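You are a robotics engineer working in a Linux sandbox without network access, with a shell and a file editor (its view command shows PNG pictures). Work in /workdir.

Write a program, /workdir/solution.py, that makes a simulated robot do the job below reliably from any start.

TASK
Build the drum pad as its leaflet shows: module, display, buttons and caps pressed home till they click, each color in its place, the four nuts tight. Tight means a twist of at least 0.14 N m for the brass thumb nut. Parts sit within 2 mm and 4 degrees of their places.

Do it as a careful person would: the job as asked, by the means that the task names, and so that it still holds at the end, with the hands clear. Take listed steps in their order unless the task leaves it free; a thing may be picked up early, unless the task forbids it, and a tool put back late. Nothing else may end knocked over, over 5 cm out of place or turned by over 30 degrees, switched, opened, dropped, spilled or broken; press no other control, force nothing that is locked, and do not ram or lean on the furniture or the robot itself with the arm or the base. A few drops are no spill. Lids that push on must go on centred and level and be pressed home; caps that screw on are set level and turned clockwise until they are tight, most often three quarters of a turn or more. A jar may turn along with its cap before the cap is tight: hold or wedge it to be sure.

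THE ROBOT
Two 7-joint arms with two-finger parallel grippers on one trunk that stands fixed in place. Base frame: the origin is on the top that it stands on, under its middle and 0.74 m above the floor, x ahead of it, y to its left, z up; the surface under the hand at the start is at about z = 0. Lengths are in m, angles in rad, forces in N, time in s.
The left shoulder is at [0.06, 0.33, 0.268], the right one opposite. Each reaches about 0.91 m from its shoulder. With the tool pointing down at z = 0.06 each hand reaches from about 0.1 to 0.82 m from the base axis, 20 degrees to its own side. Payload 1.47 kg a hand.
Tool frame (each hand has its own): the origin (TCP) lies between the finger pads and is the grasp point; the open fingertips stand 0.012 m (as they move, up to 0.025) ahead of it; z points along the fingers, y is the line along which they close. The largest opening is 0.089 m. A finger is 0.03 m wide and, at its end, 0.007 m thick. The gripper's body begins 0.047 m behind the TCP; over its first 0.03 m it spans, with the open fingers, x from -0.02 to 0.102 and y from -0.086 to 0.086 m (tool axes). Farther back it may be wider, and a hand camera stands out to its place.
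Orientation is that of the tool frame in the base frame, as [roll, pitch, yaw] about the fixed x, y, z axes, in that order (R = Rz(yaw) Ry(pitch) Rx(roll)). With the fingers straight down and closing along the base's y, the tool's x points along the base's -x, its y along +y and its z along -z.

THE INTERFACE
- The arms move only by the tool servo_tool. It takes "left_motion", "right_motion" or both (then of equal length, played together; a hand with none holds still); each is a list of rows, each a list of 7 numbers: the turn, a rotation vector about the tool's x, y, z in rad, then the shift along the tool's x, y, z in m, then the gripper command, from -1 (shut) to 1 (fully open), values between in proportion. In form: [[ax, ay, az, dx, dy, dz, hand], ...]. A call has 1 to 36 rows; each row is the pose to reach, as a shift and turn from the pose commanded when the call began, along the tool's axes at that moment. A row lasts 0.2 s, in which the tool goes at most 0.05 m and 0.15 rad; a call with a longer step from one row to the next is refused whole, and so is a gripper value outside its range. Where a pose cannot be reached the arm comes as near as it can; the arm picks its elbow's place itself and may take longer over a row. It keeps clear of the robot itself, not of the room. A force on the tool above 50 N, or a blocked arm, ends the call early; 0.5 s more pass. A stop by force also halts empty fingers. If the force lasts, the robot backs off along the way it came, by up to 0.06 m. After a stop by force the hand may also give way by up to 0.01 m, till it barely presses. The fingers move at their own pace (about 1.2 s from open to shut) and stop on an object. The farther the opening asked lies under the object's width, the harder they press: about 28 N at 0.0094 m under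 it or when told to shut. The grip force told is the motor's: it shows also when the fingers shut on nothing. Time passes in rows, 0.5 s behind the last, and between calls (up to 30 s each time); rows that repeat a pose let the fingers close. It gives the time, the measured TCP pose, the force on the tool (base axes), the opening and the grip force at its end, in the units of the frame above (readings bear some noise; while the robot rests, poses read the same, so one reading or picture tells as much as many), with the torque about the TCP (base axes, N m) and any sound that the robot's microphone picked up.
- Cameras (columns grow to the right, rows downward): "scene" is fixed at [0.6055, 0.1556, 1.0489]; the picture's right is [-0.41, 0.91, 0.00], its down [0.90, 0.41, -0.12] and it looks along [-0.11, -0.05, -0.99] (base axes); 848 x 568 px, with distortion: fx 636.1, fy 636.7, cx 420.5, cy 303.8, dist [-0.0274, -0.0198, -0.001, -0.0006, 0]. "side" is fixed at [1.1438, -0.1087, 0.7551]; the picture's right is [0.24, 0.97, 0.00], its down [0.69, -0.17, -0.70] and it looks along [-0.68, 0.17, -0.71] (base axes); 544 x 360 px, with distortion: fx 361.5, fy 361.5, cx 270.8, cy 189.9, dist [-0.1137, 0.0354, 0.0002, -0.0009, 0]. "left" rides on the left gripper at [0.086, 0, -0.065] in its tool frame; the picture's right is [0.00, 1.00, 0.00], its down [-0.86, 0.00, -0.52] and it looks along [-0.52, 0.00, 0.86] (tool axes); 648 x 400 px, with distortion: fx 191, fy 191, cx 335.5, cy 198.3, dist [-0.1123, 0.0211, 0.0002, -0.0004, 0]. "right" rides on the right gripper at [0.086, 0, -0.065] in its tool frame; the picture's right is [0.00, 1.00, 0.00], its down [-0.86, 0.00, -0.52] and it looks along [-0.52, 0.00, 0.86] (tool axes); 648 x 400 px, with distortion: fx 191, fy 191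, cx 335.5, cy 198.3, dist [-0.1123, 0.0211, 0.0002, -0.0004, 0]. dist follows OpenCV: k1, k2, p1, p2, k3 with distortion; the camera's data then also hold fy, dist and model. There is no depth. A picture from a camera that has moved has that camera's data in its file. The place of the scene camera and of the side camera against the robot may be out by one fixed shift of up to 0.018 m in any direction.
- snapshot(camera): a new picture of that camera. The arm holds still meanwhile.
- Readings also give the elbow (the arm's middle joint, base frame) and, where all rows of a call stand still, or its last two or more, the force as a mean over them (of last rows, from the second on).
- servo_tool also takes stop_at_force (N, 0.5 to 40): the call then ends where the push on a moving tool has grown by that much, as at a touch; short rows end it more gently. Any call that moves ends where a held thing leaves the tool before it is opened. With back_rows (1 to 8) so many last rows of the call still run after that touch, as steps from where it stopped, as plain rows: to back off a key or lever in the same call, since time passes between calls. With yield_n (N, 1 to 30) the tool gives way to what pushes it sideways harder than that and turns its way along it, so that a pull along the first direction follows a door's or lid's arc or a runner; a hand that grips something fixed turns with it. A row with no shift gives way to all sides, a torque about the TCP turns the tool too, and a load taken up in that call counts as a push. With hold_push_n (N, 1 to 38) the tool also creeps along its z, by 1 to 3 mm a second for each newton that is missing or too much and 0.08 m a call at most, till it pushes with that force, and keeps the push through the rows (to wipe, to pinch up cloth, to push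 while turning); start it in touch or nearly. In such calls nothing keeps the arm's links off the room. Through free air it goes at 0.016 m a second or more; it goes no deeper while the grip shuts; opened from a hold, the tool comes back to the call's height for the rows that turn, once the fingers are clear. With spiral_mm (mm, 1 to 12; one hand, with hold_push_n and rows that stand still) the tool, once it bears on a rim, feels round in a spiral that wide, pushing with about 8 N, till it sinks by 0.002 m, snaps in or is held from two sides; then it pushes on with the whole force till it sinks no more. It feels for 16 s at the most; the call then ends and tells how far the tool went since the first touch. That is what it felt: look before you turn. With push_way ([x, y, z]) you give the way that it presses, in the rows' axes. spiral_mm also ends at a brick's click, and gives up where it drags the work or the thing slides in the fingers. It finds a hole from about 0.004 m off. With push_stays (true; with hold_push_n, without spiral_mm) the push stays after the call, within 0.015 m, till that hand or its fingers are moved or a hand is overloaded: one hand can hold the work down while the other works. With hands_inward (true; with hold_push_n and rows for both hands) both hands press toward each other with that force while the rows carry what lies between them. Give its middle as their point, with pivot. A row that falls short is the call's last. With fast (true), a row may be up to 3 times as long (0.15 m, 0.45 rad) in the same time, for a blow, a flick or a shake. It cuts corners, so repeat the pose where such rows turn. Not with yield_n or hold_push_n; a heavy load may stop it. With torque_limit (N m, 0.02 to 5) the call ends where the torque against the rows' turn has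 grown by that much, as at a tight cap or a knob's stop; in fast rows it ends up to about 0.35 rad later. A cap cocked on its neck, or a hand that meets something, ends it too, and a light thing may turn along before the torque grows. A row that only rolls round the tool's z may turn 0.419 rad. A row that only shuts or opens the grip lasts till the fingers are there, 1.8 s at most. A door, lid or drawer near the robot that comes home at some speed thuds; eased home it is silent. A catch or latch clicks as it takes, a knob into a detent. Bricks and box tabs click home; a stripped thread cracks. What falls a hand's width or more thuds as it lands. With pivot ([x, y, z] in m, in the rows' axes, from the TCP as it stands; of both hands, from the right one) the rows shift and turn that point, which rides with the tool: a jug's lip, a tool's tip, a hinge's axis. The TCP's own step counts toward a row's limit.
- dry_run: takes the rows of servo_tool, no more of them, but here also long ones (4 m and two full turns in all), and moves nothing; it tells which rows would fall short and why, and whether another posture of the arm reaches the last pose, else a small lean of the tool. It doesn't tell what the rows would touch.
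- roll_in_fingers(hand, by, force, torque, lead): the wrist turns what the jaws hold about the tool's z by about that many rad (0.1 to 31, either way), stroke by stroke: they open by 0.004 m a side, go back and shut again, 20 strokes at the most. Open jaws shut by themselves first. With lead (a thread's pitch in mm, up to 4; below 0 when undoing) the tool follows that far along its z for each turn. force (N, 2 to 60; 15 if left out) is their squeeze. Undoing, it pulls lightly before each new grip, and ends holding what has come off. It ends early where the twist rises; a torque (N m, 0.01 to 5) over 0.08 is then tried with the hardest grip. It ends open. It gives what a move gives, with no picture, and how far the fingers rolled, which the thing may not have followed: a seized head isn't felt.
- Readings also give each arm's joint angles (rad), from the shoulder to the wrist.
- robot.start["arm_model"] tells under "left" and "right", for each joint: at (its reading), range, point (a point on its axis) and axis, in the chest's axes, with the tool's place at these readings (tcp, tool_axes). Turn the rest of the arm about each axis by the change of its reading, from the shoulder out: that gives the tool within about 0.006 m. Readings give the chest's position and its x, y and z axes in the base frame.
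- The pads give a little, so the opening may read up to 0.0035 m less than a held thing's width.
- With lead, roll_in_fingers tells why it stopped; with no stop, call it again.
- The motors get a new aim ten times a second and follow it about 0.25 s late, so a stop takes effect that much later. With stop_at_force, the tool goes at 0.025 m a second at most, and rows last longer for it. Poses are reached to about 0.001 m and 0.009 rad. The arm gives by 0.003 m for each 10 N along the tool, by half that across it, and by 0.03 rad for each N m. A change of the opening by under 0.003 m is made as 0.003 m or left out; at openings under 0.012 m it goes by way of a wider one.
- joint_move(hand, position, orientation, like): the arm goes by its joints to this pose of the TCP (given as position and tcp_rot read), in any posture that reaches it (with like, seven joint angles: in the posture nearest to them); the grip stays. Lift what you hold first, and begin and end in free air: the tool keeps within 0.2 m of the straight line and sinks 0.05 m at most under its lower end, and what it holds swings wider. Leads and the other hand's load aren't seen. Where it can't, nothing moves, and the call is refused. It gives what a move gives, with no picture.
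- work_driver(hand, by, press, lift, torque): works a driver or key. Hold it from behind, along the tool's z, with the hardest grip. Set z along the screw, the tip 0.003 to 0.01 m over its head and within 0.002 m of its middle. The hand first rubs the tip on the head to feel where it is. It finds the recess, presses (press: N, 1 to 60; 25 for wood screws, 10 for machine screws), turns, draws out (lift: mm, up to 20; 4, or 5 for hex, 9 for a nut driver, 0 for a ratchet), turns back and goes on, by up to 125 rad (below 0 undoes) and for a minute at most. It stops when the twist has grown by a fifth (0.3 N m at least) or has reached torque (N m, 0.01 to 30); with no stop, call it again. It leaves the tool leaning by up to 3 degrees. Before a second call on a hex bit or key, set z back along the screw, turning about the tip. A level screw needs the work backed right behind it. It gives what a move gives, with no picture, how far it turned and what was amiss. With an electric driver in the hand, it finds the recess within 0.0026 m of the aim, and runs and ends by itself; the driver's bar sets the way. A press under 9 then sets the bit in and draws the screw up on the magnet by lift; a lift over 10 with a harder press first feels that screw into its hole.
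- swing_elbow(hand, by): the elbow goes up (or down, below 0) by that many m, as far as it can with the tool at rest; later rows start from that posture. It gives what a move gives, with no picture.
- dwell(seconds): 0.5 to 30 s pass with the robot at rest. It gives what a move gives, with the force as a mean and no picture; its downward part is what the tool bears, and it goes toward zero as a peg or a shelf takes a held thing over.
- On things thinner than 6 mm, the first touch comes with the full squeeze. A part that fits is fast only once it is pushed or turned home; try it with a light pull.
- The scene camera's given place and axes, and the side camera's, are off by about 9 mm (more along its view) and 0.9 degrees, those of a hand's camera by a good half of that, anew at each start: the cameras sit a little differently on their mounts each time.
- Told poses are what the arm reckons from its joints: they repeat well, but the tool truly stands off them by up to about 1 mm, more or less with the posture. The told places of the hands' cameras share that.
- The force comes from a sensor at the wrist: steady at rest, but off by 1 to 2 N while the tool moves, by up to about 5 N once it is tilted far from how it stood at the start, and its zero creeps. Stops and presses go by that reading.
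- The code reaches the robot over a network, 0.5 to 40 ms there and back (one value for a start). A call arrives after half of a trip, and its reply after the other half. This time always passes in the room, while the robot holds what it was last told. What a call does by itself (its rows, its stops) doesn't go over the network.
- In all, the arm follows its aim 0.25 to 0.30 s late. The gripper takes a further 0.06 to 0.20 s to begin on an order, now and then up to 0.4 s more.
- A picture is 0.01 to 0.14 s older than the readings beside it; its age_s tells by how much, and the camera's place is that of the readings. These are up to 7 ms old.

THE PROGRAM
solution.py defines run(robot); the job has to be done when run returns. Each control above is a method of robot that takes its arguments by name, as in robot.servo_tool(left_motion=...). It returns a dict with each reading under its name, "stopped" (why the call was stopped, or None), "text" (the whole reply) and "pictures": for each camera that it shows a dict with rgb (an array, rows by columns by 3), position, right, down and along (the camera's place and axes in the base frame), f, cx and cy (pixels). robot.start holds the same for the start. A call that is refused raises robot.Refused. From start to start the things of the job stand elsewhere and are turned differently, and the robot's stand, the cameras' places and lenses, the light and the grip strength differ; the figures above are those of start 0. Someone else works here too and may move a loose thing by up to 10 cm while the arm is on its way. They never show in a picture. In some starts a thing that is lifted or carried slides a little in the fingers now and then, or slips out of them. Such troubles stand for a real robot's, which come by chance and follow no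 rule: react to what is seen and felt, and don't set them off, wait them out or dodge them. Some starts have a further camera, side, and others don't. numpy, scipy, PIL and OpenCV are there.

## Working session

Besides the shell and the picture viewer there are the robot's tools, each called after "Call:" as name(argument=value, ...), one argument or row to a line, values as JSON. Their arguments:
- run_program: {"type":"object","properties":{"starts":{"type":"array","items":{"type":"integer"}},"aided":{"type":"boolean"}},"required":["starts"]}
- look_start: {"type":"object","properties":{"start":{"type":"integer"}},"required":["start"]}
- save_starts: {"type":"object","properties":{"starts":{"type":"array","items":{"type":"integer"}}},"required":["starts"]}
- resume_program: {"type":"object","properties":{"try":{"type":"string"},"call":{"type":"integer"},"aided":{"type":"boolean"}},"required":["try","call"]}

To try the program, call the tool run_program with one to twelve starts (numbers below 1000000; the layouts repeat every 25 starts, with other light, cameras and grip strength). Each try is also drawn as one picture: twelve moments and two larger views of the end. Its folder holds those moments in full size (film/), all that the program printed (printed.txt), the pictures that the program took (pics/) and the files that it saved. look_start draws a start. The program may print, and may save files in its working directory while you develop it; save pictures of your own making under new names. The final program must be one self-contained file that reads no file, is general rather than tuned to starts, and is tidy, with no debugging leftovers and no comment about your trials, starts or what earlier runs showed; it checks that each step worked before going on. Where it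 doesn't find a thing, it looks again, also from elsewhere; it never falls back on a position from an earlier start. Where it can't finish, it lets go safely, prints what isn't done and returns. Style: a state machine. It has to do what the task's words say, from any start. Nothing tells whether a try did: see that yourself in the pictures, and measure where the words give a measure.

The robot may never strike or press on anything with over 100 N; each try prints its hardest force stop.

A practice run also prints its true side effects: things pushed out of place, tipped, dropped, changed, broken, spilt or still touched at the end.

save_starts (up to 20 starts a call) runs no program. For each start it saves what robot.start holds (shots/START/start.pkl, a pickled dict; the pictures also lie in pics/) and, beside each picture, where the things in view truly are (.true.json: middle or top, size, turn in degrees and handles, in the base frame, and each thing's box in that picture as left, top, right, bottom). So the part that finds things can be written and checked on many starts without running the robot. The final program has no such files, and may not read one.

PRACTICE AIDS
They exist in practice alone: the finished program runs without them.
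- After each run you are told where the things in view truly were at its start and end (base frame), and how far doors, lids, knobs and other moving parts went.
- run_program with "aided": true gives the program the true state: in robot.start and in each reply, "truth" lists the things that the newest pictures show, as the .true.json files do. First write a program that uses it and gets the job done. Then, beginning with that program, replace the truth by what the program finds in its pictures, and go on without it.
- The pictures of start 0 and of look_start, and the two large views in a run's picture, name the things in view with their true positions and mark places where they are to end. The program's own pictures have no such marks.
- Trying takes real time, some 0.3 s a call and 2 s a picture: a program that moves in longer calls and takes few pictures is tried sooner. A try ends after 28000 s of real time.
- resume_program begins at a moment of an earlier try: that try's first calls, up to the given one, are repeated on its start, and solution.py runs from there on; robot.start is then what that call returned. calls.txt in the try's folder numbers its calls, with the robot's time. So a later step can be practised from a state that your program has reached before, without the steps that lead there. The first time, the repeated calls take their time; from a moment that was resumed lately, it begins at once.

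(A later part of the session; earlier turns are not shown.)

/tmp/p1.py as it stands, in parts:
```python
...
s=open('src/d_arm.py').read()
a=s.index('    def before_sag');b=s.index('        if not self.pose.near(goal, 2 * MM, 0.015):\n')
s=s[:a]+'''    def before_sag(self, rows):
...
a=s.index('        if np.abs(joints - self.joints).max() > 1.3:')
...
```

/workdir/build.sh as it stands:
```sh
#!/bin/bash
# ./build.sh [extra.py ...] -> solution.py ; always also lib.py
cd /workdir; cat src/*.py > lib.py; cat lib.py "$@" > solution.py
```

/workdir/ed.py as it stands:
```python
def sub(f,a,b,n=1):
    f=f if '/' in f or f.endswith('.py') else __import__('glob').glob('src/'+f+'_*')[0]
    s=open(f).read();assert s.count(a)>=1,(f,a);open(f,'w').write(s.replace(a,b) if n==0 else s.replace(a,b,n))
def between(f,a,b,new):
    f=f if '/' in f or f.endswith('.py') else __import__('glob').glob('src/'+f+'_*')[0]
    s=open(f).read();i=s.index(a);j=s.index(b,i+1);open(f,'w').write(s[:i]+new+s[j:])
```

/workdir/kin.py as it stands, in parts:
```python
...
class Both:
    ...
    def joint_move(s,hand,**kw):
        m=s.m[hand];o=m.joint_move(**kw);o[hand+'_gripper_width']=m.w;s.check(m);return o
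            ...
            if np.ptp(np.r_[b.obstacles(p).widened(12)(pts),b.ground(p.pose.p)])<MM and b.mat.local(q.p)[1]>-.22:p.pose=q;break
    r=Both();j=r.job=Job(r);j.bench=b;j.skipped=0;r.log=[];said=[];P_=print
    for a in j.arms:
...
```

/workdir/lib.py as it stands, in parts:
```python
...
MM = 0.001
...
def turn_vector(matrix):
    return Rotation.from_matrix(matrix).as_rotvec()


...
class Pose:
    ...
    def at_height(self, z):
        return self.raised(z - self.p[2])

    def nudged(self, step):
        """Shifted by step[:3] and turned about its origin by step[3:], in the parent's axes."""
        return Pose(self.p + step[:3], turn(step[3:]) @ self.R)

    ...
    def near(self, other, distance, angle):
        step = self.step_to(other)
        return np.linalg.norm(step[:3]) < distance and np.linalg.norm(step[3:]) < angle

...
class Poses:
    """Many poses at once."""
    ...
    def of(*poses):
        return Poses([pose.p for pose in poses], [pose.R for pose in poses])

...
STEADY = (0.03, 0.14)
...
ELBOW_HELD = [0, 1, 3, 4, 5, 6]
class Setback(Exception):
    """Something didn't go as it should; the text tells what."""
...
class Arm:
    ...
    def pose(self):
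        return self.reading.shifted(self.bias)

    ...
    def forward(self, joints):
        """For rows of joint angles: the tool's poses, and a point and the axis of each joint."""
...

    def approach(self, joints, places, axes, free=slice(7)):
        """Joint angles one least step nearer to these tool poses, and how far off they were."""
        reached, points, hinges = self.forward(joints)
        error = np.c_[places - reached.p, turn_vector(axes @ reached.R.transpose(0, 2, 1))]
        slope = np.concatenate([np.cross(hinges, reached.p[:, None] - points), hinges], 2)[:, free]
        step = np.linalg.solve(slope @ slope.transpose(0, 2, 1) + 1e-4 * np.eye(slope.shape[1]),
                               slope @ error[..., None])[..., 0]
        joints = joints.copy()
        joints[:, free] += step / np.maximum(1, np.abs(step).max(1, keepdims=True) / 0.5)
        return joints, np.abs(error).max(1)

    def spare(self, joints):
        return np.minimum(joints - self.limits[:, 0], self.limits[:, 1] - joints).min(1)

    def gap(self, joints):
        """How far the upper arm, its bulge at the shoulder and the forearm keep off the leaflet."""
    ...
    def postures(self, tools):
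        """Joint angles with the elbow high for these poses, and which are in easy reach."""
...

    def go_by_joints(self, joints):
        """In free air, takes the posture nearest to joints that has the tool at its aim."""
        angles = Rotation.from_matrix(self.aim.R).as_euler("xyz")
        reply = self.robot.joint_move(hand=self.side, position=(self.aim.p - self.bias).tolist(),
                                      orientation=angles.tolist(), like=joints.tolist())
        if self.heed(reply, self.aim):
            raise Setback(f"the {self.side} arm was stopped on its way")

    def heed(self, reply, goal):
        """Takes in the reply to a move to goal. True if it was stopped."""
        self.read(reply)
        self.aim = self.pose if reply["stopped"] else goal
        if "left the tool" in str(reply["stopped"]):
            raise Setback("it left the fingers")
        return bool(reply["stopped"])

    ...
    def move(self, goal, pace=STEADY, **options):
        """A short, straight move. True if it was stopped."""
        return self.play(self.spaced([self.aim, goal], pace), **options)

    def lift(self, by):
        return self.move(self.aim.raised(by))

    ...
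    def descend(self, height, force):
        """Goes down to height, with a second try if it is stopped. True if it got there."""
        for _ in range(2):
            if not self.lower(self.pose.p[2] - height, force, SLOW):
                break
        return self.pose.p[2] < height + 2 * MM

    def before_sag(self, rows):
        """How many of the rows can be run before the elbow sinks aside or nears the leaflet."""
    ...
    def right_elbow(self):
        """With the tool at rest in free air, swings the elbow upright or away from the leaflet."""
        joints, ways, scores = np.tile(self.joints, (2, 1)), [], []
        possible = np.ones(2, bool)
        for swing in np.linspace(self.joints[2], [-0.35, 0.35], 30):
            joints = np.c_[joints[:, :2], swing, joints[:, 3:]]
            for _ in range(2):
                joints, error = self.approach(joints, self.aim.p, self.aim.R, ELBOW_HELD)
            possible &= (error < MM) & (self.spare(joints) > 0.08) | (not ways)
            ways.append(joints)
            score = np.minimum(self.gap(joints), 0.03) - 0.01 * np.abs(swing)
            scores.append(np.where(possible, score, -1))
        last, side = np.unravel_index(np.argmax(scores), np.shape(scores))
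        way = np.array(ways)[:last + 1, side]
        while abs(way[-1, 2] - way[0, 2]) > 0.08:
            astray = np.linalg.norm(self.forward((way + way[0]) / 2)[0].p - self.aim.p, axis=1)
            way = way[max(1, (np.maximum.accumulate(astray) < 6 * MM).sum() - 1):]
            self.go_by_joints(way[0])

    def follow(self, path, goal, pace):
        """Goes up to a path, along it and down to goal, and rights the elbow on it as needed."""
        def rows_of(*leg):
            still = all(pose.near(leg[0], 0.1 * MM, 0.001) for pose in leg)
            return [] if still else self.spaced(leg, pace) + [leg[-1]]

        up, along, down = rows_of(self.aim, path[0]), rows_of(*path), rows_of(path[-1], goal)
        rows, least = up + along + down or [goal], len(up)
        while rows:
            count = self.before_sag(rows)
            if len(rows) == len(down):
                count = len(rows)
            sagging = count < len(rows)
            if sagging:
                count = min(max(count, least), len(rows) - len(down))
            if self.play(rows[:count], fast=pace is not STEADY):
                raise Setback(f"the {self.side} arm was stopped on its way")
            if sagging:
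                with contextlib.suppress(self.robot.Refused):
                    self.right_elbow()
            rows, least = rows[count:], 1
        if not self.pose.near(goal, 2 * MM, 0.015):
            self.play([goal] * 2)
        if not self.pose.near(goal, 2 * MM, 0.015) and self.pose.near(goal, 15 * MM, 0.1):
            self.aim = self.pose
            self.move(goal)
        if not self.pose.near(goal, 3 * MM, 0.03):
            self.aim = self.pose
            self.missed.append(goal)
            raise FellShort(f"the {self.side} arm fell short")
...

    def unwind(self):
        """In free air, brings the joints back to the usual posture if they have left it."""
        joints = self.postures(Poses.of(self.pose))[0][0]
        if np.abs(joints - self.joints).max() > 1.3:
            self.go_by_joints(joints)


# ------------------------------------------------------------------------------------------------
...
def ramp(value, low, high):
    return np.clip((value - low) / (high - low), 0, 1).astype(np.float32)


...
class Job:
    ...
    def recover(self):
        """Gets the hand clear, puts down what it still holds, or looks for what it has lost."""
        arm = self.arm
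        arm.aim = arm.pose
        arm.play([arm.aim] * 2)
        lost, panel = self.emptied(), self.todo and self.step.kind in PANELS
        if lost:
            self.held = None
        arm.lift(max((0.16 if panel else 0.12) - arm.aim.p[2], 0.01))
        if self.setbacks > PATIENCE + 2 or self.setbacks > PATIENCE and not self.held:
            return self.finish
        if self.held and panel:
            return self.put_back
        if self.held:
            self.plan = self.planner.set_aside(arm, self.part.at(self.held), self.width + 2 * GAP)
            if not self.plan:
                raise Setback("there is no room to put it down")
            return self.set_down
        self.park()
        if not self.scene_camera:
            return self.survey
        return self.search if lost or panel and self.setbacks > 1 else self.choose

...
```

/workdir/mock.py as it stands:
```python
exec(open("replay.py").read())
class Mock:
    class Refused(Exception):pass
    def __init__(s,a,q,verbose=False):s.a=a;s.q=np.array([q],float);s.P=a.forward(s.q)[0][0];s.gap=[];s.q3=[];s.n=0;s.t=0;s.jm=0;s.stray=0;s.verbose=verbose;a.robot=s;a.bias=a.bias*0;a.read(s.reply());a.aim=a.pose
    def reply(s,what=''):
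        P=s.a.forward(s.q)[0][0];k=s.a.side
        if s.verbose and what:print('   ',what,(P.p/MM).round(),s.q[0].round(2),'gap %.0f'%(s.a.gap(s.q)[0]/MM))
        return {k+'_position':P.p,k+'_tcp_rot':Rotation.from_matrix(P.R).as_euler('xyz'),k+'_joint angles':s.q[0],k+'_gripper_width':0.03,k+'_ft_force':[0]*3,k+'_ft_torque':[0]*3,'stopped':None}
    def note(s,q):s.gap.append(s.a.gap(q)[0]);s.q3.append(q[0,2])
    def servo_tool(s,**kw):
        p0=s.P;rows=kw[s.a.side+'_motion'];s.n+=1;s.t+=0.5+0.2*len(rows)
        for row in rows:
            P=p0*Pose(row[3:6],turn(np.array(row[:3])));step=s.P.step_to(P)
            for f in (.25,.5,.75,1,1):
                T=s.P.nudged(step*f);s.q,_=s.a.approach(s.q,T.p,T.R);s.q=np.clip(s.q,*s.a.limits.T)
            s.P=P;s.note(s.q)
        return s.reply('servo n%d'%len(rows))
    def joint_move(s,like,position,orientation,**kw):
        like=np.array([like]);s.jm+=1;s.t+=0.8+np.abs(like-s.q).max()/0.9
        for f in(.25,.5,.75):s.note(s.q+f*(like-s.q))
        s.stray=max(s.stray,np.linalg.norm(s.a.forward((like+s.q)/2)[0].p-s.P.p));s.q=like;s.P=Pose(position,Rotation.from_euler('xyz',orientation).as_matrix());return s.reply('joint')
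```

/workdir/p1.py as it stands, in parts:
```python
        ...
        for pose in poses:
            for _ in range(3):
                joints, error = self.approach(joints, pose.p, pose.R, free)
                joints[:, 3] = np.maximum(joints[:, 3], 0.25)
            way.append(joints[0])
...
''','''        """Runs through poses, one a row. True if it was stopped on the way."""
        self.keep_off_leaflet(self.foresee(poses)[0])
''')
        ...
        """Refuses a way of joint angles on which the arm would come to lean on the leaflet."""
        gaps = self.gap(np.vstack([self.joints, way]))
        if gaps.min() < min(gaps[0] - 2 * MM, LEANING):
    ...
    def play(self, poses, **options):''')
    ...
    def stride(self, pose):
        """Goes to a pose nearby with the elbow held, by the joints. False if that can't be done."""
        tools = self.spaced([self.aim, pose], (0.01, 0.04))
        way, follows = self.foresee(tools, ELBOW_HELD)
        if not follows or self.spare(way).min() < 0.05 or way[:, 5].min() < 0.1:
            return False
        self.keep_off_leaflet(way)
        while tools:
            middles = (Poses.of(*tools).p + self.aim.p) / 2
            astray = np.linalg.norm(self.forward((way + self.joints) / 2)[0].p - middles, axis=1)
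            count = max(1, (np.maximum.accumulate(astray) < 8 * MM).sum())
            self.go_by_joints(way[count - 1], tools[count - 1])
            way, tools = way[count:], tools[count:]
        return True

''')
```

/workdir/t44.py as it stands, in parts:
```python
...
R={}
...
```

```bash
cd /workdir && cat >> p1.py <<'E'
sub('d','self.keep_off_leaflet(self.foresee(poses)[0])','self.keep_off_leaflet(self.foresee([self.aim] + poses)[0])')
sub('d','gaps = self.gap(np.vstack([self.joints, way]))','gaps = self.gap(way)')
between('d','    def go_by_joints(self, joints):','    def heed(','''    def go_by_joints(self, joints, goal):
        """In free air, takes the posture nearest to joints that has the tool at goal."""
        angles = Rotation.from_matrix(goal.R).as_euler("xyz")
        reply = self.robot.joint_move(hand=self.side, position=(goal.p - self.bias).tolist(),
                                      orientation=angles.tolist(), like=joints.tolist())
        if self.heed(reply, goal):
            raise Setback(f"the {self.side} arm was stopped on its way")

''')
sub('d','self.go_by_joints(way[0])','self.go_by_joints(way[0], self.aim)')
sub('d','''            for _ in range(2):
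                joints, error = self.approach(joints, self.aim.p, self.aim.R, ELBOW_HELD)
''','''            for _ in range(3):
                joints, error = self.approach(joints, self.aim.p, self.aim.R, ELBOW_HELD)
''')
sub('d','''            score = np.minimum(self.gap(joints), 0.03) - 0.01 * np.abs(swing)
''','''            score = (np.minimum(self.gap(joints), 0.03) - 0.01 * np.abs(swing)
                     + 0.1 * np.minimum(joints[:, 5], 0.35))
''')
between('d','''        while rows:
            count = self.before_sag(rows)''','''        if not self.pose.near(goal, 2 * MM, 0.015):''','''        while rows:
            count = len(rows) if len(rows) <= len(down) else self.before_sag(rows)
            sagging = count < len(rows)
            strided = righted and not count and self.stride(rows[0])
            if sagging:
                count = min(max(count, least), len(rows) - len(down))
            if not strided and self.play(rows[:count], fast=pace is not STEADY):
                self.missed.append(goal)
                raise Setback(f"the {self.side} arm was stopped on its way")
            if sagging:
                with contextlib.suppress(self.robot.Refused):
                    self.right_elbow()
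            rows, least, righted = rows[count:], 1, True
''')
sub('d','rows, least = up + along + down or [goal], len(up)','rows, least, righted = up + along + down or [goal], len(up), False')
sub('d','''            self.go_by_joints(way[count - 1], tools[count - 1])
            way, tools''','''            try:
                self.go_by_joints(way[count - 1], tools[count - 1])
            except self.robot.Refused:
                return False
            way, tools''')
between('d','    def unwind(self):','            self.go_by_joints(joints)\n','''    def unwind(self):
        """Brings the joints back to the usual posture, high in free air, if they have left it."""
        high = self.aim.at_height(max(self.aim.p[2], 0.3))
        joints, easy = self.postures(Poses.of(self.aim, high))
        if easy[1] and np.abs(joints[0] - self.joints).max() > 1.3:
            self.move(high)
''')
sub('d','            self.go_by_joints(joints)\n','            self.go_by_joints(joints[1], high)\n')
sub('h','''        arm.lift(max((0.16 if panel else 0.12) - arm.aim.p[2], 0.01))
''','''        arm.lift(max((0.16 if panel else 0.12) - arm.aim.p[2], 0.01))
        arm.unwind()
''')
sub('mock.py','s.q=np.clip(s.q,*s.a.limits.T)','s.q=np.clip(s.q,*s.a.limits.T);s.q[:,3]=np.maximum(s.q[:,3],.2)')
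E
python3 p1.py && ./build.sh && cp lib.py lib_new.py && cp final_v4.py solution.py && awk 'length>100' src/*.py; export OMP_NUM_THREADS=1; (timeout 400 python3 kin.py lib_new.py 152 177 2>&1 | tail -5 & timeout 400 python3 kin.py lib_new.py 162 150 2>&1 | tail -5; wait)
```

```text
162 gap 5 r red cap at (-72, 52) stride | n<3mm 0 |q3| 3.05 q6 -1.66 jm 73 stray 784 t 1223 skip 0 ['the blue module(-54, 19): the left arm fell short.', 'the blue module(-54, 19): the left arm fell short.', 'the blue module(-54, 19): the left arm fell short.'] 4 All done. cpu 146
150 gap 19 r red button at (-72, -8) open_to | n<3mm 0 |q3| 0.59 q6 0.30 jm 57 stray 42 t 1027 skip 0 [] 0 All done. cpu 122
152 gap 2 r yellow cap at (-38, 52) open_to | n<3mm 2 |q3| 0.56 q6 0.29 jm 71 stray 38 t 1134 skip 0 [] 0 All done. cpu 143
177 gap 1 r yellow cap at (-38, 52) open_to | n<3mm 2 |q3| 0.85 q6 0.32 jm 68 stray 38 t 1072 skip 0 [] 0 All done. cpu 126
```

```bash
cd /workdir; export OMP_NUM_THREADS=1; sed -i 's/^    r=Both();j=r.job=Job(r);j.bench=b;/    r=Both();j=r.job=Job(r);j.bench=b\n    if os.environ.get("K"):\n        k=list(map(int,os.environ["K"].split(",")));j.todo=[STEPS[i] for i in k];Job.survey=lambda j:(setattr(j,"planner",Planner(j.bench,j.arms)),setattr(j,"scene_camera",1),j.choose)[2]\n        if k[0]>3:b.mounted={"board":STEPS[0].place,"plate":STEPS[3].place};b.update()\n        for t in STEPS[1:k[0]]:\n            x=[p for p in b.loose if (p.kind,p.colour)==(t.kind,t.colour)]\n            if x:b.loose.remove(x[0]);b.fitted.append(Part(t.kind,t.colour,t.place))\n    /' kin.py; (K=17 V=1 timeout 200 python3 kin.py lib_new.py 152 2>&1 | head -40 | cut -c1-150) ; echo; K=0,1 V=1 timeout 200 python3 kin.py lib_new.py 162 2>&1 | grep -B14 -m1 Setback | cut -c1-150
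```

```text
    servo n4 [ 558. -359.  214.] [-0.4  -0.1   0.37  2.29 -0.18  0.62  0.53] gap 21
    joint [ 558. -359.  214.] [-0.02 -0.09 -0.    2.29 -0.23  0.62  0.57] gap 34
    servo n6 [ 688. -208.   67.] [ 0.34  0.58 -0.13  1.88 -1.01  0.35  1.57] gap 23
    servo n3 [ 733. -227.  101.] [ 0.41  0.62 -0.26  1.77 -1.2   0.32  1.74] gap 23
    joint [ 733. -227.  101.] [ 0.34  0.61 -0.18  1.77 -1.26  0.35  1.77] gap 21
    joint [ 775. -246.  100.] [ 0.31  0.72 -0.18  1.62 -1.64  0.4   2.1 ] gap 13
    joint [ 775. -246.  100.] [ 0.31  0.72 -0.18  1.62 -1.64  0.4   2.1 ] gap 13
    servo n2 [ 775. -246.   89.] [ 0.31  0.75 -0.18  1.61 -1.66  0.4   2.14] gap 11
    joint [ 775. -246.   89.] [ 0.31  0.75 -0.18  1.61 -1.66  0.4   2.14] gap 11
    servo n11 [ 775. -246.   39.] [ 0.32  0.86 -0.19  1.56 -1.76  0.4   2.28] gap 2
    servo n1 [ 775. -246.   39.] [ 0.32  0.86 -0.19  1.56 -1.76  0.4   2.28] gap 2
    servo n3 [ 775. -246.  105.] [ 0.31  0.71 -0.17  1.63 -1.62  0.4   2.09] gap 13
    joint [ 775. -246.  105.] [ 0.38  0.72 -0.27  1.63 -1.58  0.35  2.09] gap 14
    servo n10 [ 573. -342.   89.] [ 0.55  0.39 -0.29  2.19 -1.27  0.88  2.41] gap 45
    servo n9 [ 573. -342.   48.] [ 0.55  0.5  -0.29  2.17 -1.31  0.84  2.5 ] gap 37
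    servo n1 [ 573. -342.   45.] [ 0.55  0.51 -0.29  2.16 -1.31  0.84  2.51] gap 37
    servo n4 [ 573. -342.   38.] [ 0.55  0.53 -0.29  2.16 -1.32  0.83  2.52] gap 36
    servo n1 [ 573. -342.   38.] [ 0.55  0.53 -0.29  2.16 -1.32  0.83  2.52] gap 36
    servo n2 [ 573. -342.   88.] [ 0.55  0.39 -0.29  2.19 -1.27  0.88  2.41] gap 45
    servo n7 [ 547. -250.   67.] [ 0.53  0.39 -0.16  2.1  -0.75  0.87  2.21] gap 44
    servo n8 [ 580. -355.   90.] [-0.01  0.34 -0.04  2.02  0.02  0.78  1.15] gap 24
    servo n1 [ 580. -355.   90.] [-0.01  0.34 -0.04  2.02  0.02  0.78  1.15] gap 24
    servo n11 [ 580. -355.   40.] [-0.01  0.44 -0.04  2.04  0.03  0.66  1.14] gap 20
    servo n1 [ 580. -355.   40.] [-0.01  0.44 -0.04  2.04  0.03  0.66  1.14] gap 20
    servo n14 [ 411. -153.  111.] [ 0.25 -0.07  0.22  2.49  0.02  0.72  0.98] gap 47
    servo n6 [ 411. -153.   86.] [ 0.25 -0.01  0.22  2.51  0.    0.64  0.99] gap 45
    servo n1 [ 411. -153.   86.] [ 0.25 -0.01  0.22  2.51  0.    0.64  0.99] gap 45
    servo n2 [ 411. -153.  121.] [ 0.25 -0.09  0.21  2.48  0.03  0.75  0.97] gap 47
    servo n7 [ 305. -444.  360.] [-0.02 -0.73 -0.26  2.25 -0.17  1.6   0.22] gap 36
All done.
152 gap 2 r yellow cap at (-38, 52) open_to | n<3mm 2 |q3| 0.37 q6 0.32 jm 6 stray 23 t 40 skip 0 ['[ 558. -359.  214.] [-0.4  -0.1   0.37  2.29 -0.18

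    servo n9 [679. -41.  82.] [ 0.52  1.26 -0.11  0.49  0.24  1.41  1.43] gap 311
    servo n1 [678. -41.  82.] [ 0.52  1.25 -0.11  0.5   0.24  1.4   1.43] gap 311
    servo n11 [678. -41.  32.] [ 0.53  1.27 -0.11  0.6   0.25  1.28  1.4 ] gap 309
    servo n1 [678. -41.  32.] [ 0.53  1.27 -0.11  0.6   0.25  1.28  1.4 ] gap 309
    servo n10 [315. 109. -36.] [ 0.65  1.92 -0.21  0.2   0.34  2.73  1.84] gap 304
    servo n2 [286. 129. -34.] [ 0.64  2.04 -0.33  0.2   0.52  2.88  2.02] gap 311
    servo n1 [287. 132. -33.] [ 0.61  2.06 -0.43  0.2   0.67  2.91  2.14] gap 314
    servo n1 [302. 139. -32.] [ 0.52  2.06 -0.55  0.2   0.9   2.91  2.32] gap 319
    servo n1 [326. 157. -35.] [ 0.38  2.06 -0.65  0.2   1.12  2.89  2.51] gap 330
    servo n1 [355. 191. -35.] [ 0.21  2.06 -0.71  0.2   1.27  2.87  2.65] gap 348
    servo n1 [379. 241. -28.] [ 0.03  2.06 -0.74  0.2   1.37  2.89  2.74] gap 371
    servo n1 [395. 285. -21.] [-0.13  2.06 -0.74  0.2   1.45  2.89  2.75] gap 393
    servo n2 [412. 378. -13.] [-0.44  2.06 -0.67  0.2   1.56  2.87  2.71] gap 430
    servo n2 [413. 442.  20.] [-0.63  2.06 -0.5   0.2   1.64  2.92  2.56] gap 435
Setback with the blue module at (-54, 19): the left arm fell short.
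```

```bash
cd /workdir && cat > p1.py <<'E'
from ed import *
between('d','    def foresee(self, poses','    def spare(','''    def foresee(self, poses, free=slice(7)):
        """The joint angles on a way through poses, and whether they follow it all along.

        They stay as they are for a pose beyond the stretched arm's reach.
        """
        way, follows = [self.joints], True
        for pose in poses:
            joints = way[-1][None]
            for _ in range(3):
                joints, error = self.approach(joints, pose.p, pose.R, free)
            bent = joints[0, 3] > 0.2
            way.append(joints[0] if bent else way[-1])
            follows &= bent and error[0] < MM
        return np.array(way)[1:], follows

''')
sub('mock.py','''T=s.P.nudged(step*f);s.q,_=s.a.approach(s.q,T.p,T.R);s.q=np.clip(s.q,*s.a.limits.T);s.q[:,3]=np.maximum(s.q[:,3],.2)''','''T=s.P.nudged(step*f);q,_=s.a.approach(s.q,T.p,T.R)
                if q[0,3]>.2:s.q=np.clip(q,*s.a.limits.T)''')
E
python3 p1.py && ./build.sh && cp lib.py lib_new.py && cp final_v4.py solution.py; export OMP_NUM_THREADS=1
(timeout 560 python3 kin.py lib_new.py 162 152:1 187:2 150:3 2>&1 | cut -c1-330 > k1.txt & timeout 560 python3 kin.py lib_new.py 159 177:4 152:5 162:6 2>&1 | cut -c1-330 > k2.txt; wait); cat k1.txt k2.txt
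```

```text
162 gap 24 r board follow | n<3mm 0 |q3| 0.55 q6 0.50 jm 6 stray 247 t 151 skip 0 ['the blue module(-54, 19): the left arm fell short.', 'the blue module(-54, 19): the left arm fell short.', 'the blue module(-54, 19): the left arm fell short.'] 13 Not done: the blue module at (-54, 19),  cpu 14
152:1 gap -3 r yellow cap at (-38, 52) open_to | n<3mm 3 |q3| 0.82 q6 0.28 jm 62 stray 38 t 1128 skip 0 [] 0 All done. cpu 132
187:2 gap 22 r board follow | n<3mm 0 |q3| 0.55 q6 0.50 jm 5 stray 6 t 151 skip 0 ['the blue module(-54, 19): the left arm fell short.', 'the blue module(-54, 19): the left arm fell short.', 'the blue module(-54, 19): the left arm fell short.'] 14 Not done: the blue module at (-54, 19),  cpu 12
150:3 gap 21 r brass nut at (100, -72) follow | n<3mm 0 |q3| 0.93 q6 0.58 jm 8 stray 572 t 448 skip 0 ['the brass nut(-100, 72): the left arm fell short.', 'the brass nut(-100, 72): the left arm fell short.', 'the brass nut(-100, 72): the left arm fell short.'] 14 Not done: the brass nut at (-100, 72), t cpu 20
159 gap 13 r blue button at (72, -8) move | n<3mm 0 |q3| 1.03 q6 0.46 jm 57 stray 6 t 975 skip 0 [] 0 All done. cpu 88
177:4 gap 0 r yellow cap at (-38, 52) open_to | n<3mm 2 |q3| 0.85 q6 0.27 jm 65 stray 38 t 1027 skip 0 [] 0 All done. cpu 121
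152:5 gap 3 r yellow cap at (-38, 52) open_to | n<3mm 0 |q3| 0.82 q6 0.31 jm 67 stray 38 t 1036 skip 0 [] 0 All done. cpu 87
162:6 gap 24 r board follow | n<3mm 0 |q3| 1.37 q6 0.50 jm 5 stray 6 t 152 skip 0 ['the blue module(-54, 19): the left arm fell short.', 'the blue module(-54, 19): the left arm fell short.', 'the blue module(-54, 19): the left arm fell short.'] 14 Not done: the blue module at (-54, 19),  cpu 11
```

```bash
cd /workdir && cat > p1.py <<'E'
from ed import *
between('d','    def foresee(self, poses','    def spare(','''    def foresee(self, poses, free=slice(7)):
        """The joint angles on a way through poses, and whether they follow it all along."""
        joints, way, follows = self.joints[None], [], True
        for pose in poses:
            for _ in range(3):
                stretched = ramp(joints[0, 3], 0.8, 0.4)
                joints, error = self.approach(joints, pose.p, pose.R, free, 1e-4 + 0.01 * stretched)
                joints[:, 3] = np.maximum(joints[:, 3], 0.2)
            way.append(joints[0])
            follows &= error[0] < MM
        return np.array(way), follows

''')
sub('d','def approach(self, joints, places, axes, free=slice(7)):','def approach(self, joints, places, axes, free=slice(7), damping=1e-4):')
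sub('d','+ 1e-4 * np.eye(slope.shape[1]),','+ damping * np.eye(slope.shape[1]),')
sub('mock.py','''q,_=s.a.approach(s.q,T.p,T.R)
                if q[0,3]>.2:s.q=np.clip(q,*s.a.limits.T)''','''q,_=approach_(s.a,s.q,T.p,T.R,1e-4+.01*ramp(s.q[0,3],.45,.25)*(f<1 or s.q[0,3]<.3))
                s.q=np.clip(q,*s.a.limits.T);s.q[:,3]=np.maximum(s.q[:,3],.2)''')
sub('mock.py','class Mock:','''def approach_(self,joints,places,axes,damping):
    reached,points,hinges=self.forward(joints);error=np.c_[places-reached.p,turn_vector(axes@reached.R.transpose(0,2,1))]
    slope=np.concatenate([np.cross(hinges,reached.p[:,None]-points),hinges],2)
    step=np.linalg.solve(slope@slope.transpose(0,2,1)+damping*np.eye(7),slope@error[...,None])[...,0]
    return joints+step/np.maximum(1,np.abs(step).max(1,keepdims=True)/0.25),0
class Mock:''')
E
python3 p1.py && ./build.sh && cp lib.py lib_new.py && cp final_v4.py solution.py; awk 'length>100' src/*.py; export OMP_NUM_THREADS=1
(timeout 400 python3 kin.py lib_new.py 162 150:3 2>&1 | cut -c1-330 > k1.txt & timeout 400 python3 kin.py lib_new.py 187:2 162:6 2>&1 | cut -c1-330 > k2.txt; wait); cat k1.txt k2.txt; K=17 V=1 timeout 200 python3 kin.py lib_new.py 152:1 2>&1 | head -14 | cut -c1-150
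```

```text
162 gap 5 r red cap at (-72, 52) stride | n<3mm 0 |q3| 0.77 q6 0.28 jm 72 stray 42 t 1097 skip 0 [] 0 All done. cpu 102
150:3 gap 21 r yellow cap at (-38, 52) open_to | n<3mm 0 |q3| 0.86 q6 0.19 jm 42 stray 41 t 989 skip 0 [] 0 All done. cpu 94
187:2 gap 4 r red cap at (-72, 52) follow | n<3mm 0 |q3| 0.98 q6 0.29 jm 90 stray 33 t 1184 skip 0 [] 0 All done. cpu 115
162:6 gap 10 r blue button at (72, -8) open_to | n<3mm 0 |q3| 0.73 q6 0.16 jm 86 stray 19 t 1227 skip 0 [] 0 All done. cpu 109
    servo n3 [ 505. -386.  252.] [-0.4  -0.31  0.29  2.39 -0.02  0.74  0.33] gap 23
    joint [ 505. -386.  252.] [-0.09 -0.3   0.    2.38 -0.16  0.75  0.43] gap 33
    servo n5 [ 681. -179.  103.] [ 0.24  0.5   0.09  1.91 -1.45  0.51  1.94] gap 25
    joint [ 681. -179.  103.] [ 0.39  0.5  -0.09  1.91 -1.38  0.45  1.93] gap 30
    servo n2 [ 681. -179.   63.] [ 0.41  0.59 -0.12  1.88 -1.48  0.42  2.06] gap 25
    servo n2 [ 681. -179.  101.] [ 0.39  0.51 -0.1   1.91 -1.38  0.44  1.93] gap 30
    joint [ 740. -201.  100.] [ 0.34  0.65 -0.1   1.72 -1.46  0.46  1.97] gap 19
    joint [ 740. -201.  100.] [ 0.53  0.67 -0.34  1.72 -1.33  0.35  1.94] gap 23
    joint [ 798. -227.  100.] [ 0.45  0.82 -0.34  1.51 -1.36  0.36  1.96] gap 8
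    joint [ 798. -227.  100.] [ 0.29  0.8  -0.1   1.5  -1.52  0.47  1.99] gap 6
    joint [ 798. -227.  100.] [ 0.29  0.8  -0.1   1.5  -1.52  0.47  1.99] gap 6
    servo n2 [ 798. -227.   93.] [ 0.29  0.81 -0.11  1.5  -1.53  0.47  2.  ] gap 5
    joint [ 798. -227.   93.] [ 0.29  0.81 -0.11  1.5  -1.53  0.47  2.  ] gap 5
    servo n11 [ 798. -227.   43.] [ 0.31  0.92 -0.13  1.44 -1.61  0.46  2.12] gap -3
```

```bash
cd /workdir && ls && cat build.sh && wc -l src/*.py && cat e7.py 2>/dev/null | head -50 && cat dev.py | head -80
```

```text
base.py
box.pkl
box2.pkl
build.sh
cal
cal.py
dev.py
disp.pkl
done134
ds.py
e1.py
e2.py
e3.py
e4.py
e5.py
e6.py
ed.py
end042.txt
end043.txt
endsheet.py
final_v1.py
final_v2.py
final_v3.py
final_v4.py
fitdev.py
fits18.pkl
fits19.pkl
gaps.pkl
hops.pkl
hops2.pkl
ih.py
inhand.pkl
insp.pkl
jb.py
k1.txt
k2.txt
kin.py
leaf.pkl
lean.pkl
lean2.pkl
lg
lib.py
lib_before_wrap.py
lib_new.py
lib_old.py
mk109.py
mk119.py
mk134.py
mk151.py
mk33.py
mk77.py
mock.py
nuts.pkl
o1.txt
o110_0.pkl
o110_1.pkl
o115_0.pkl
o115_1.pkl
o120_0.pkl
o120_1.pkl
o131_0.pkl
o131_1.pkl
o136_1.pkl
o140_0.pkl
o140_1.pkl
o143_0.pkl
o143_1.pkl
o2.txt
o34.pkl
o36.pkl
o99_0.pkl
o99_1.pkl
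out.txt
p1.py
panels.pkl
par1.pkl
pics
rec.py
replay.py
runs
s137.pkl
scenes.pkl
seat0.pkl
seat1.pkl
shots
show.sh
sm
sm4
solution.py
src
src_c10
src_c11a
src_c12a
src_c12b
src_c12c
src_c13a
src_c14a
src_c14b
src_c15a
src_c15b
src_c16a
src_c6
src_c8
src_c9
start0
t.py
t10.py
t100.py
t101.py
t102.py
t103.py
t104.py
t105.py
t106.py
t107.py
t108.py
t109.py
t11.py
t110.py
t111.py
t112.py
t113.py
t114.py
t115.py
t116.py
t117.py
t118.py
t12.py
t120.py
t121.py
t122.py
t123.py
t124.py
t125.py
t126.py
t127.py
t128.py
t129.py
t13.py
t130.py
t131.py
t132.py
t133.py
t135.py
t136.py
t137.py
t138.py
t139.py
t14.py
t140.py
t141.py
t142.py
t143.py
t144.py
t145.py
t146.py
t147.py
t148.py
t149.py
t15.py
t150.py
t152.py
t16.py
t2.py
t20.py
t21.py
t22.py
t23.py
t24.py
t25.py
t26.py
t27.py
t28.py
t29.py
t3.py
t30.py
t31.py
t32.py
t33.py
t34.py
t35.py
t36.py
t37.py
t38.py
t39.py
t4.py
t40.py
t41.py
t42.py
t43.py
t44.py
t45.py
t46.py
t47.py
t48.py
t49.py
t5.py
t50.py
t51.py
t52.py
t53.py
t54.py
t55.py
t56.py
t57.py
t58.py
t59.py
t6.py
t60.py
t61.py
t62.py
t63.py
t64.py
t65.py
t66.py
t67.py
t68.py
t69.py
t7.py
t70.py
t71.py
t72.py
t73.py
t74.py
t75.py
t76.py
t77.py
t78.py
t79.py
t8.py
t80.py
t81.py
t82.py
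t83.py
t84.py
t85.py
t86.py
t87.py
t88.py
t89.py
t9.py
t90.py
t91.py
t92.py
t93.py
t94.py
t95.py
t96.py
t97.py
t98.py
t99.py
tol.py
truth.py
unused.py
v
vis.py
#!/bin/bash
# ./build.sh [extra.py ...] -> solution.py ; always also lib.py
cd /workdir; cat src/*.py > lib.py; cat lib.py "$@" > solution.py
   221 src/a_geometry.py
   267 src/b_kit.py
   262 src/c_view.py
   345 src/d_arm.py
   364 src/e_parts.py
   239 src/f_bench.py
   305 src/g_plan.py
   474 src/h_job.py
  2477 total


# ---- development only: recorder ----
import pickle, time, traceback, os
OUT = open('out.txt', 'w')
np.set_printoptions(suppress=True, linewidth=200)
def log(*a):
    print(*[np.round(x, 4) if isinstance(x, (np.ndarray, float)) else x for x in a], file=OUT, flush=True)
def print(*a, file=None, **k): OUT.write(" ".join(map(str, a)) + "\n"); OUT.flush()
def things(o):
    T=o.get('truth',[]);return T['things'] if isinstance(T,dict) else T
class Recorder:
    def __init__(s, robot):
        s._r = robot; s.start = robot.start; s.Refused = robot.Refused; s.f = open('rec.pkl', 'wb'); s.last = robot.start; s.n = 0; s.clock = 0; s.truth=[]
        pickle.dump(('start', {}, s.slim(robot.start)), s.f); s.t0 = time.time()
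    def slim(s, o):
        o = dict(o)
        if o.get('pictures'): o['pictures'] = {c: {k: (cv2.imencode('.png', np.asarray(v,np.uint8))[1] if k == 'rgb' else v) for k, v in p.items()} for c, p in o['pictures'].items()}
        return o
    def __getattr__(s, name):
        def call(**kw):
            s.n += 1
            try:
                o = getattr(s._r, name)(**kw)
            except s._r.Refused as e:
                pickle.dump((name, kw, ('refused', str(e))), s.f); s.f.flush(); log('  REFUSED', name, str(e)); raise
            pickle.dump((name, kw, s.slim(o)), s.f); s.f.flush(); s.last = o; s.clock = o.get('clock', s.clock)
            if name == 'snapshot': s.truth = things(o)
            ex = {k[:22]+(k[-9:] if 'leant' in k else ''): str(v)[:100].replace('the force on the tool changed by as much as','F').replace(' (right hand)','').replace(' (left hand)','') for k, v in o.items() if v is not None and not k.startswith('stopped in') and not (name=='swing_elbow' and 'out of reach' in k) and k not in ('text', 'taken', 'pictures', 'truth', 'clock', 'chest position', 'chest axes') and not k.startswith(('left_', 'right_', 'left joints', 'right joints', 'hardest', 'stops so'))}
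            side = kw.get('hand') or ('left' if 'left_motion' in kw else 'right')
            opts = {k: v for k, v in kw.items() if not k.endswith('motion') and k not in ('fast','position','orientation','like','hand')}
            if name != 'snapshot': log('     #%d %.1f %s %s n%d' % (s.n, s.clock, side[0], name[:5], len(kw.get(side + '_motion', []))), (np.array(o[side + '_position']) * 1000).round(1), 'w%.1f' % (o[side + '_gripper_width'] * 1000), 'F', o[side + '_ft_force'], 'Tz', o[side + '_ft_torque'][2], 'q3', o[side + '_joint angles'][2], opts or '', ex or '')
            else: log('     #%d look' % s.n, kw['camera'])
            return o
        return call
def desc(p):
    if not p:return 'NONE'
    a=pointing_angles(p.pick.R);b=pointing_angles(p.put.R)
    return '%s %s c%.1f pick(l%d r%d) put(l%d R%.2f)'%(p.arm.side[0],'FIT' if p.final else 'stage',p.cost,a[1]/DEG,a[2]/DEG,b[1]/DEG,apart(p.put.p,p.arm.shoulder))
def versus(robot, pose, word):
    T=[t for t in robot.truth if word in t['name']]
    if not T: return ''
    t=min(T,key=lambda t:np.linalg.norm(pose.p-t['centre']));e=(pose.p-t['centre'])/MM
    return '' if np.linalg.norm(e)>25 else 'ERR %s tilt %.1f/%s yaw %.2f'%(e.round(2),pose.tilt/DEG,t['tilt'],wrap(pose.yaw-t['yaw']*DEG)/DEG)
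class Saver(pickle.Pickler):
    def persistent_id(s, o):
        if isinstance(o, Recorder): return 'robot'
        if isinstance(o, Relief): return 'relief'
class Loader(pickle.Unpickler):
    def persistent_load(s, k): return s.robot if k == 'robot' else None
    def find_class(s, m, n): return globals()[n] if n in globals() and not m.startswith(('numpy','builtins','copy')) else super().find_class(m, n)
def load_job(path, robot):
    L = Loader(open(path, 'rb')); L.robot = robot; job, name = L.load()
    job.todo=STEPS[len(STEPS)-len(job.todo):]
    job.handed_over=getattr(job,"handed_over",False);job.misses=getattr(job,"misses",0)
    if job.bench:
        job.bench.update()
        for p in job.bench.loose+job.bench.fitted+[job.part]:
            if p:p.overturned=getattr(p,'overturned',False);p.tint=getattr(p,'tint',p.colour);p.shape=OVERTURNED[p.kind][0] if p.overturned else SHAPES[p.kind]
    return job, name
STATES = [n for n in ('survey choose search inspect take_panel put_back fit_panel check_panel take_part set_down fit_part fasten press screw check_nut recover finish').split() if hasattr(Job, n)]
def instrument():
    import sys, types
    if __name__ not in sys.modules or getattr(sys.modules[__name__], 'Job', None) is not Job:
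        m = types.ModuleType(__name__); m.__dict__.update(globals()); sys.modules[__name__] = m
    os.makedirs('st', exist_ok=True)
    def wrapped(name, f):
        def state(job):
            r = job.robot
            if name not in ('choose','fasten'):
                log('STATE #%d %.1f %s %s wall %d' % (r.n, r.clock, name, job.step, time.time() - r.t0))
                with open('st/%d_%s.pkl' % (r.n, name), 'wb') as o: Saver(o).dump((job, name))
            if globals().get('STOP') and STOP(job, name): return None
            try: nxt = f(job)
            except Setback as e: log('SETBACK', job.step, e); raise
            if name == 'survey': log('  parts', len(job.bench.loose), 'bias', [(a.bias/MM).round(1) for a in job.arms])
            if name == 'inspect' and job.part: log('  part sc %.2f lead %.2f tilt %d' % (job.part.score, job.part.lead, job.part.pose.tilt / DEG), desc(job.plan), versus(r, job.part.pose, job.part.kind))
            return nxt
        return state
    for n in STATES: setattr(Job, n, wrapped(n, getattr(Job, n)))
```

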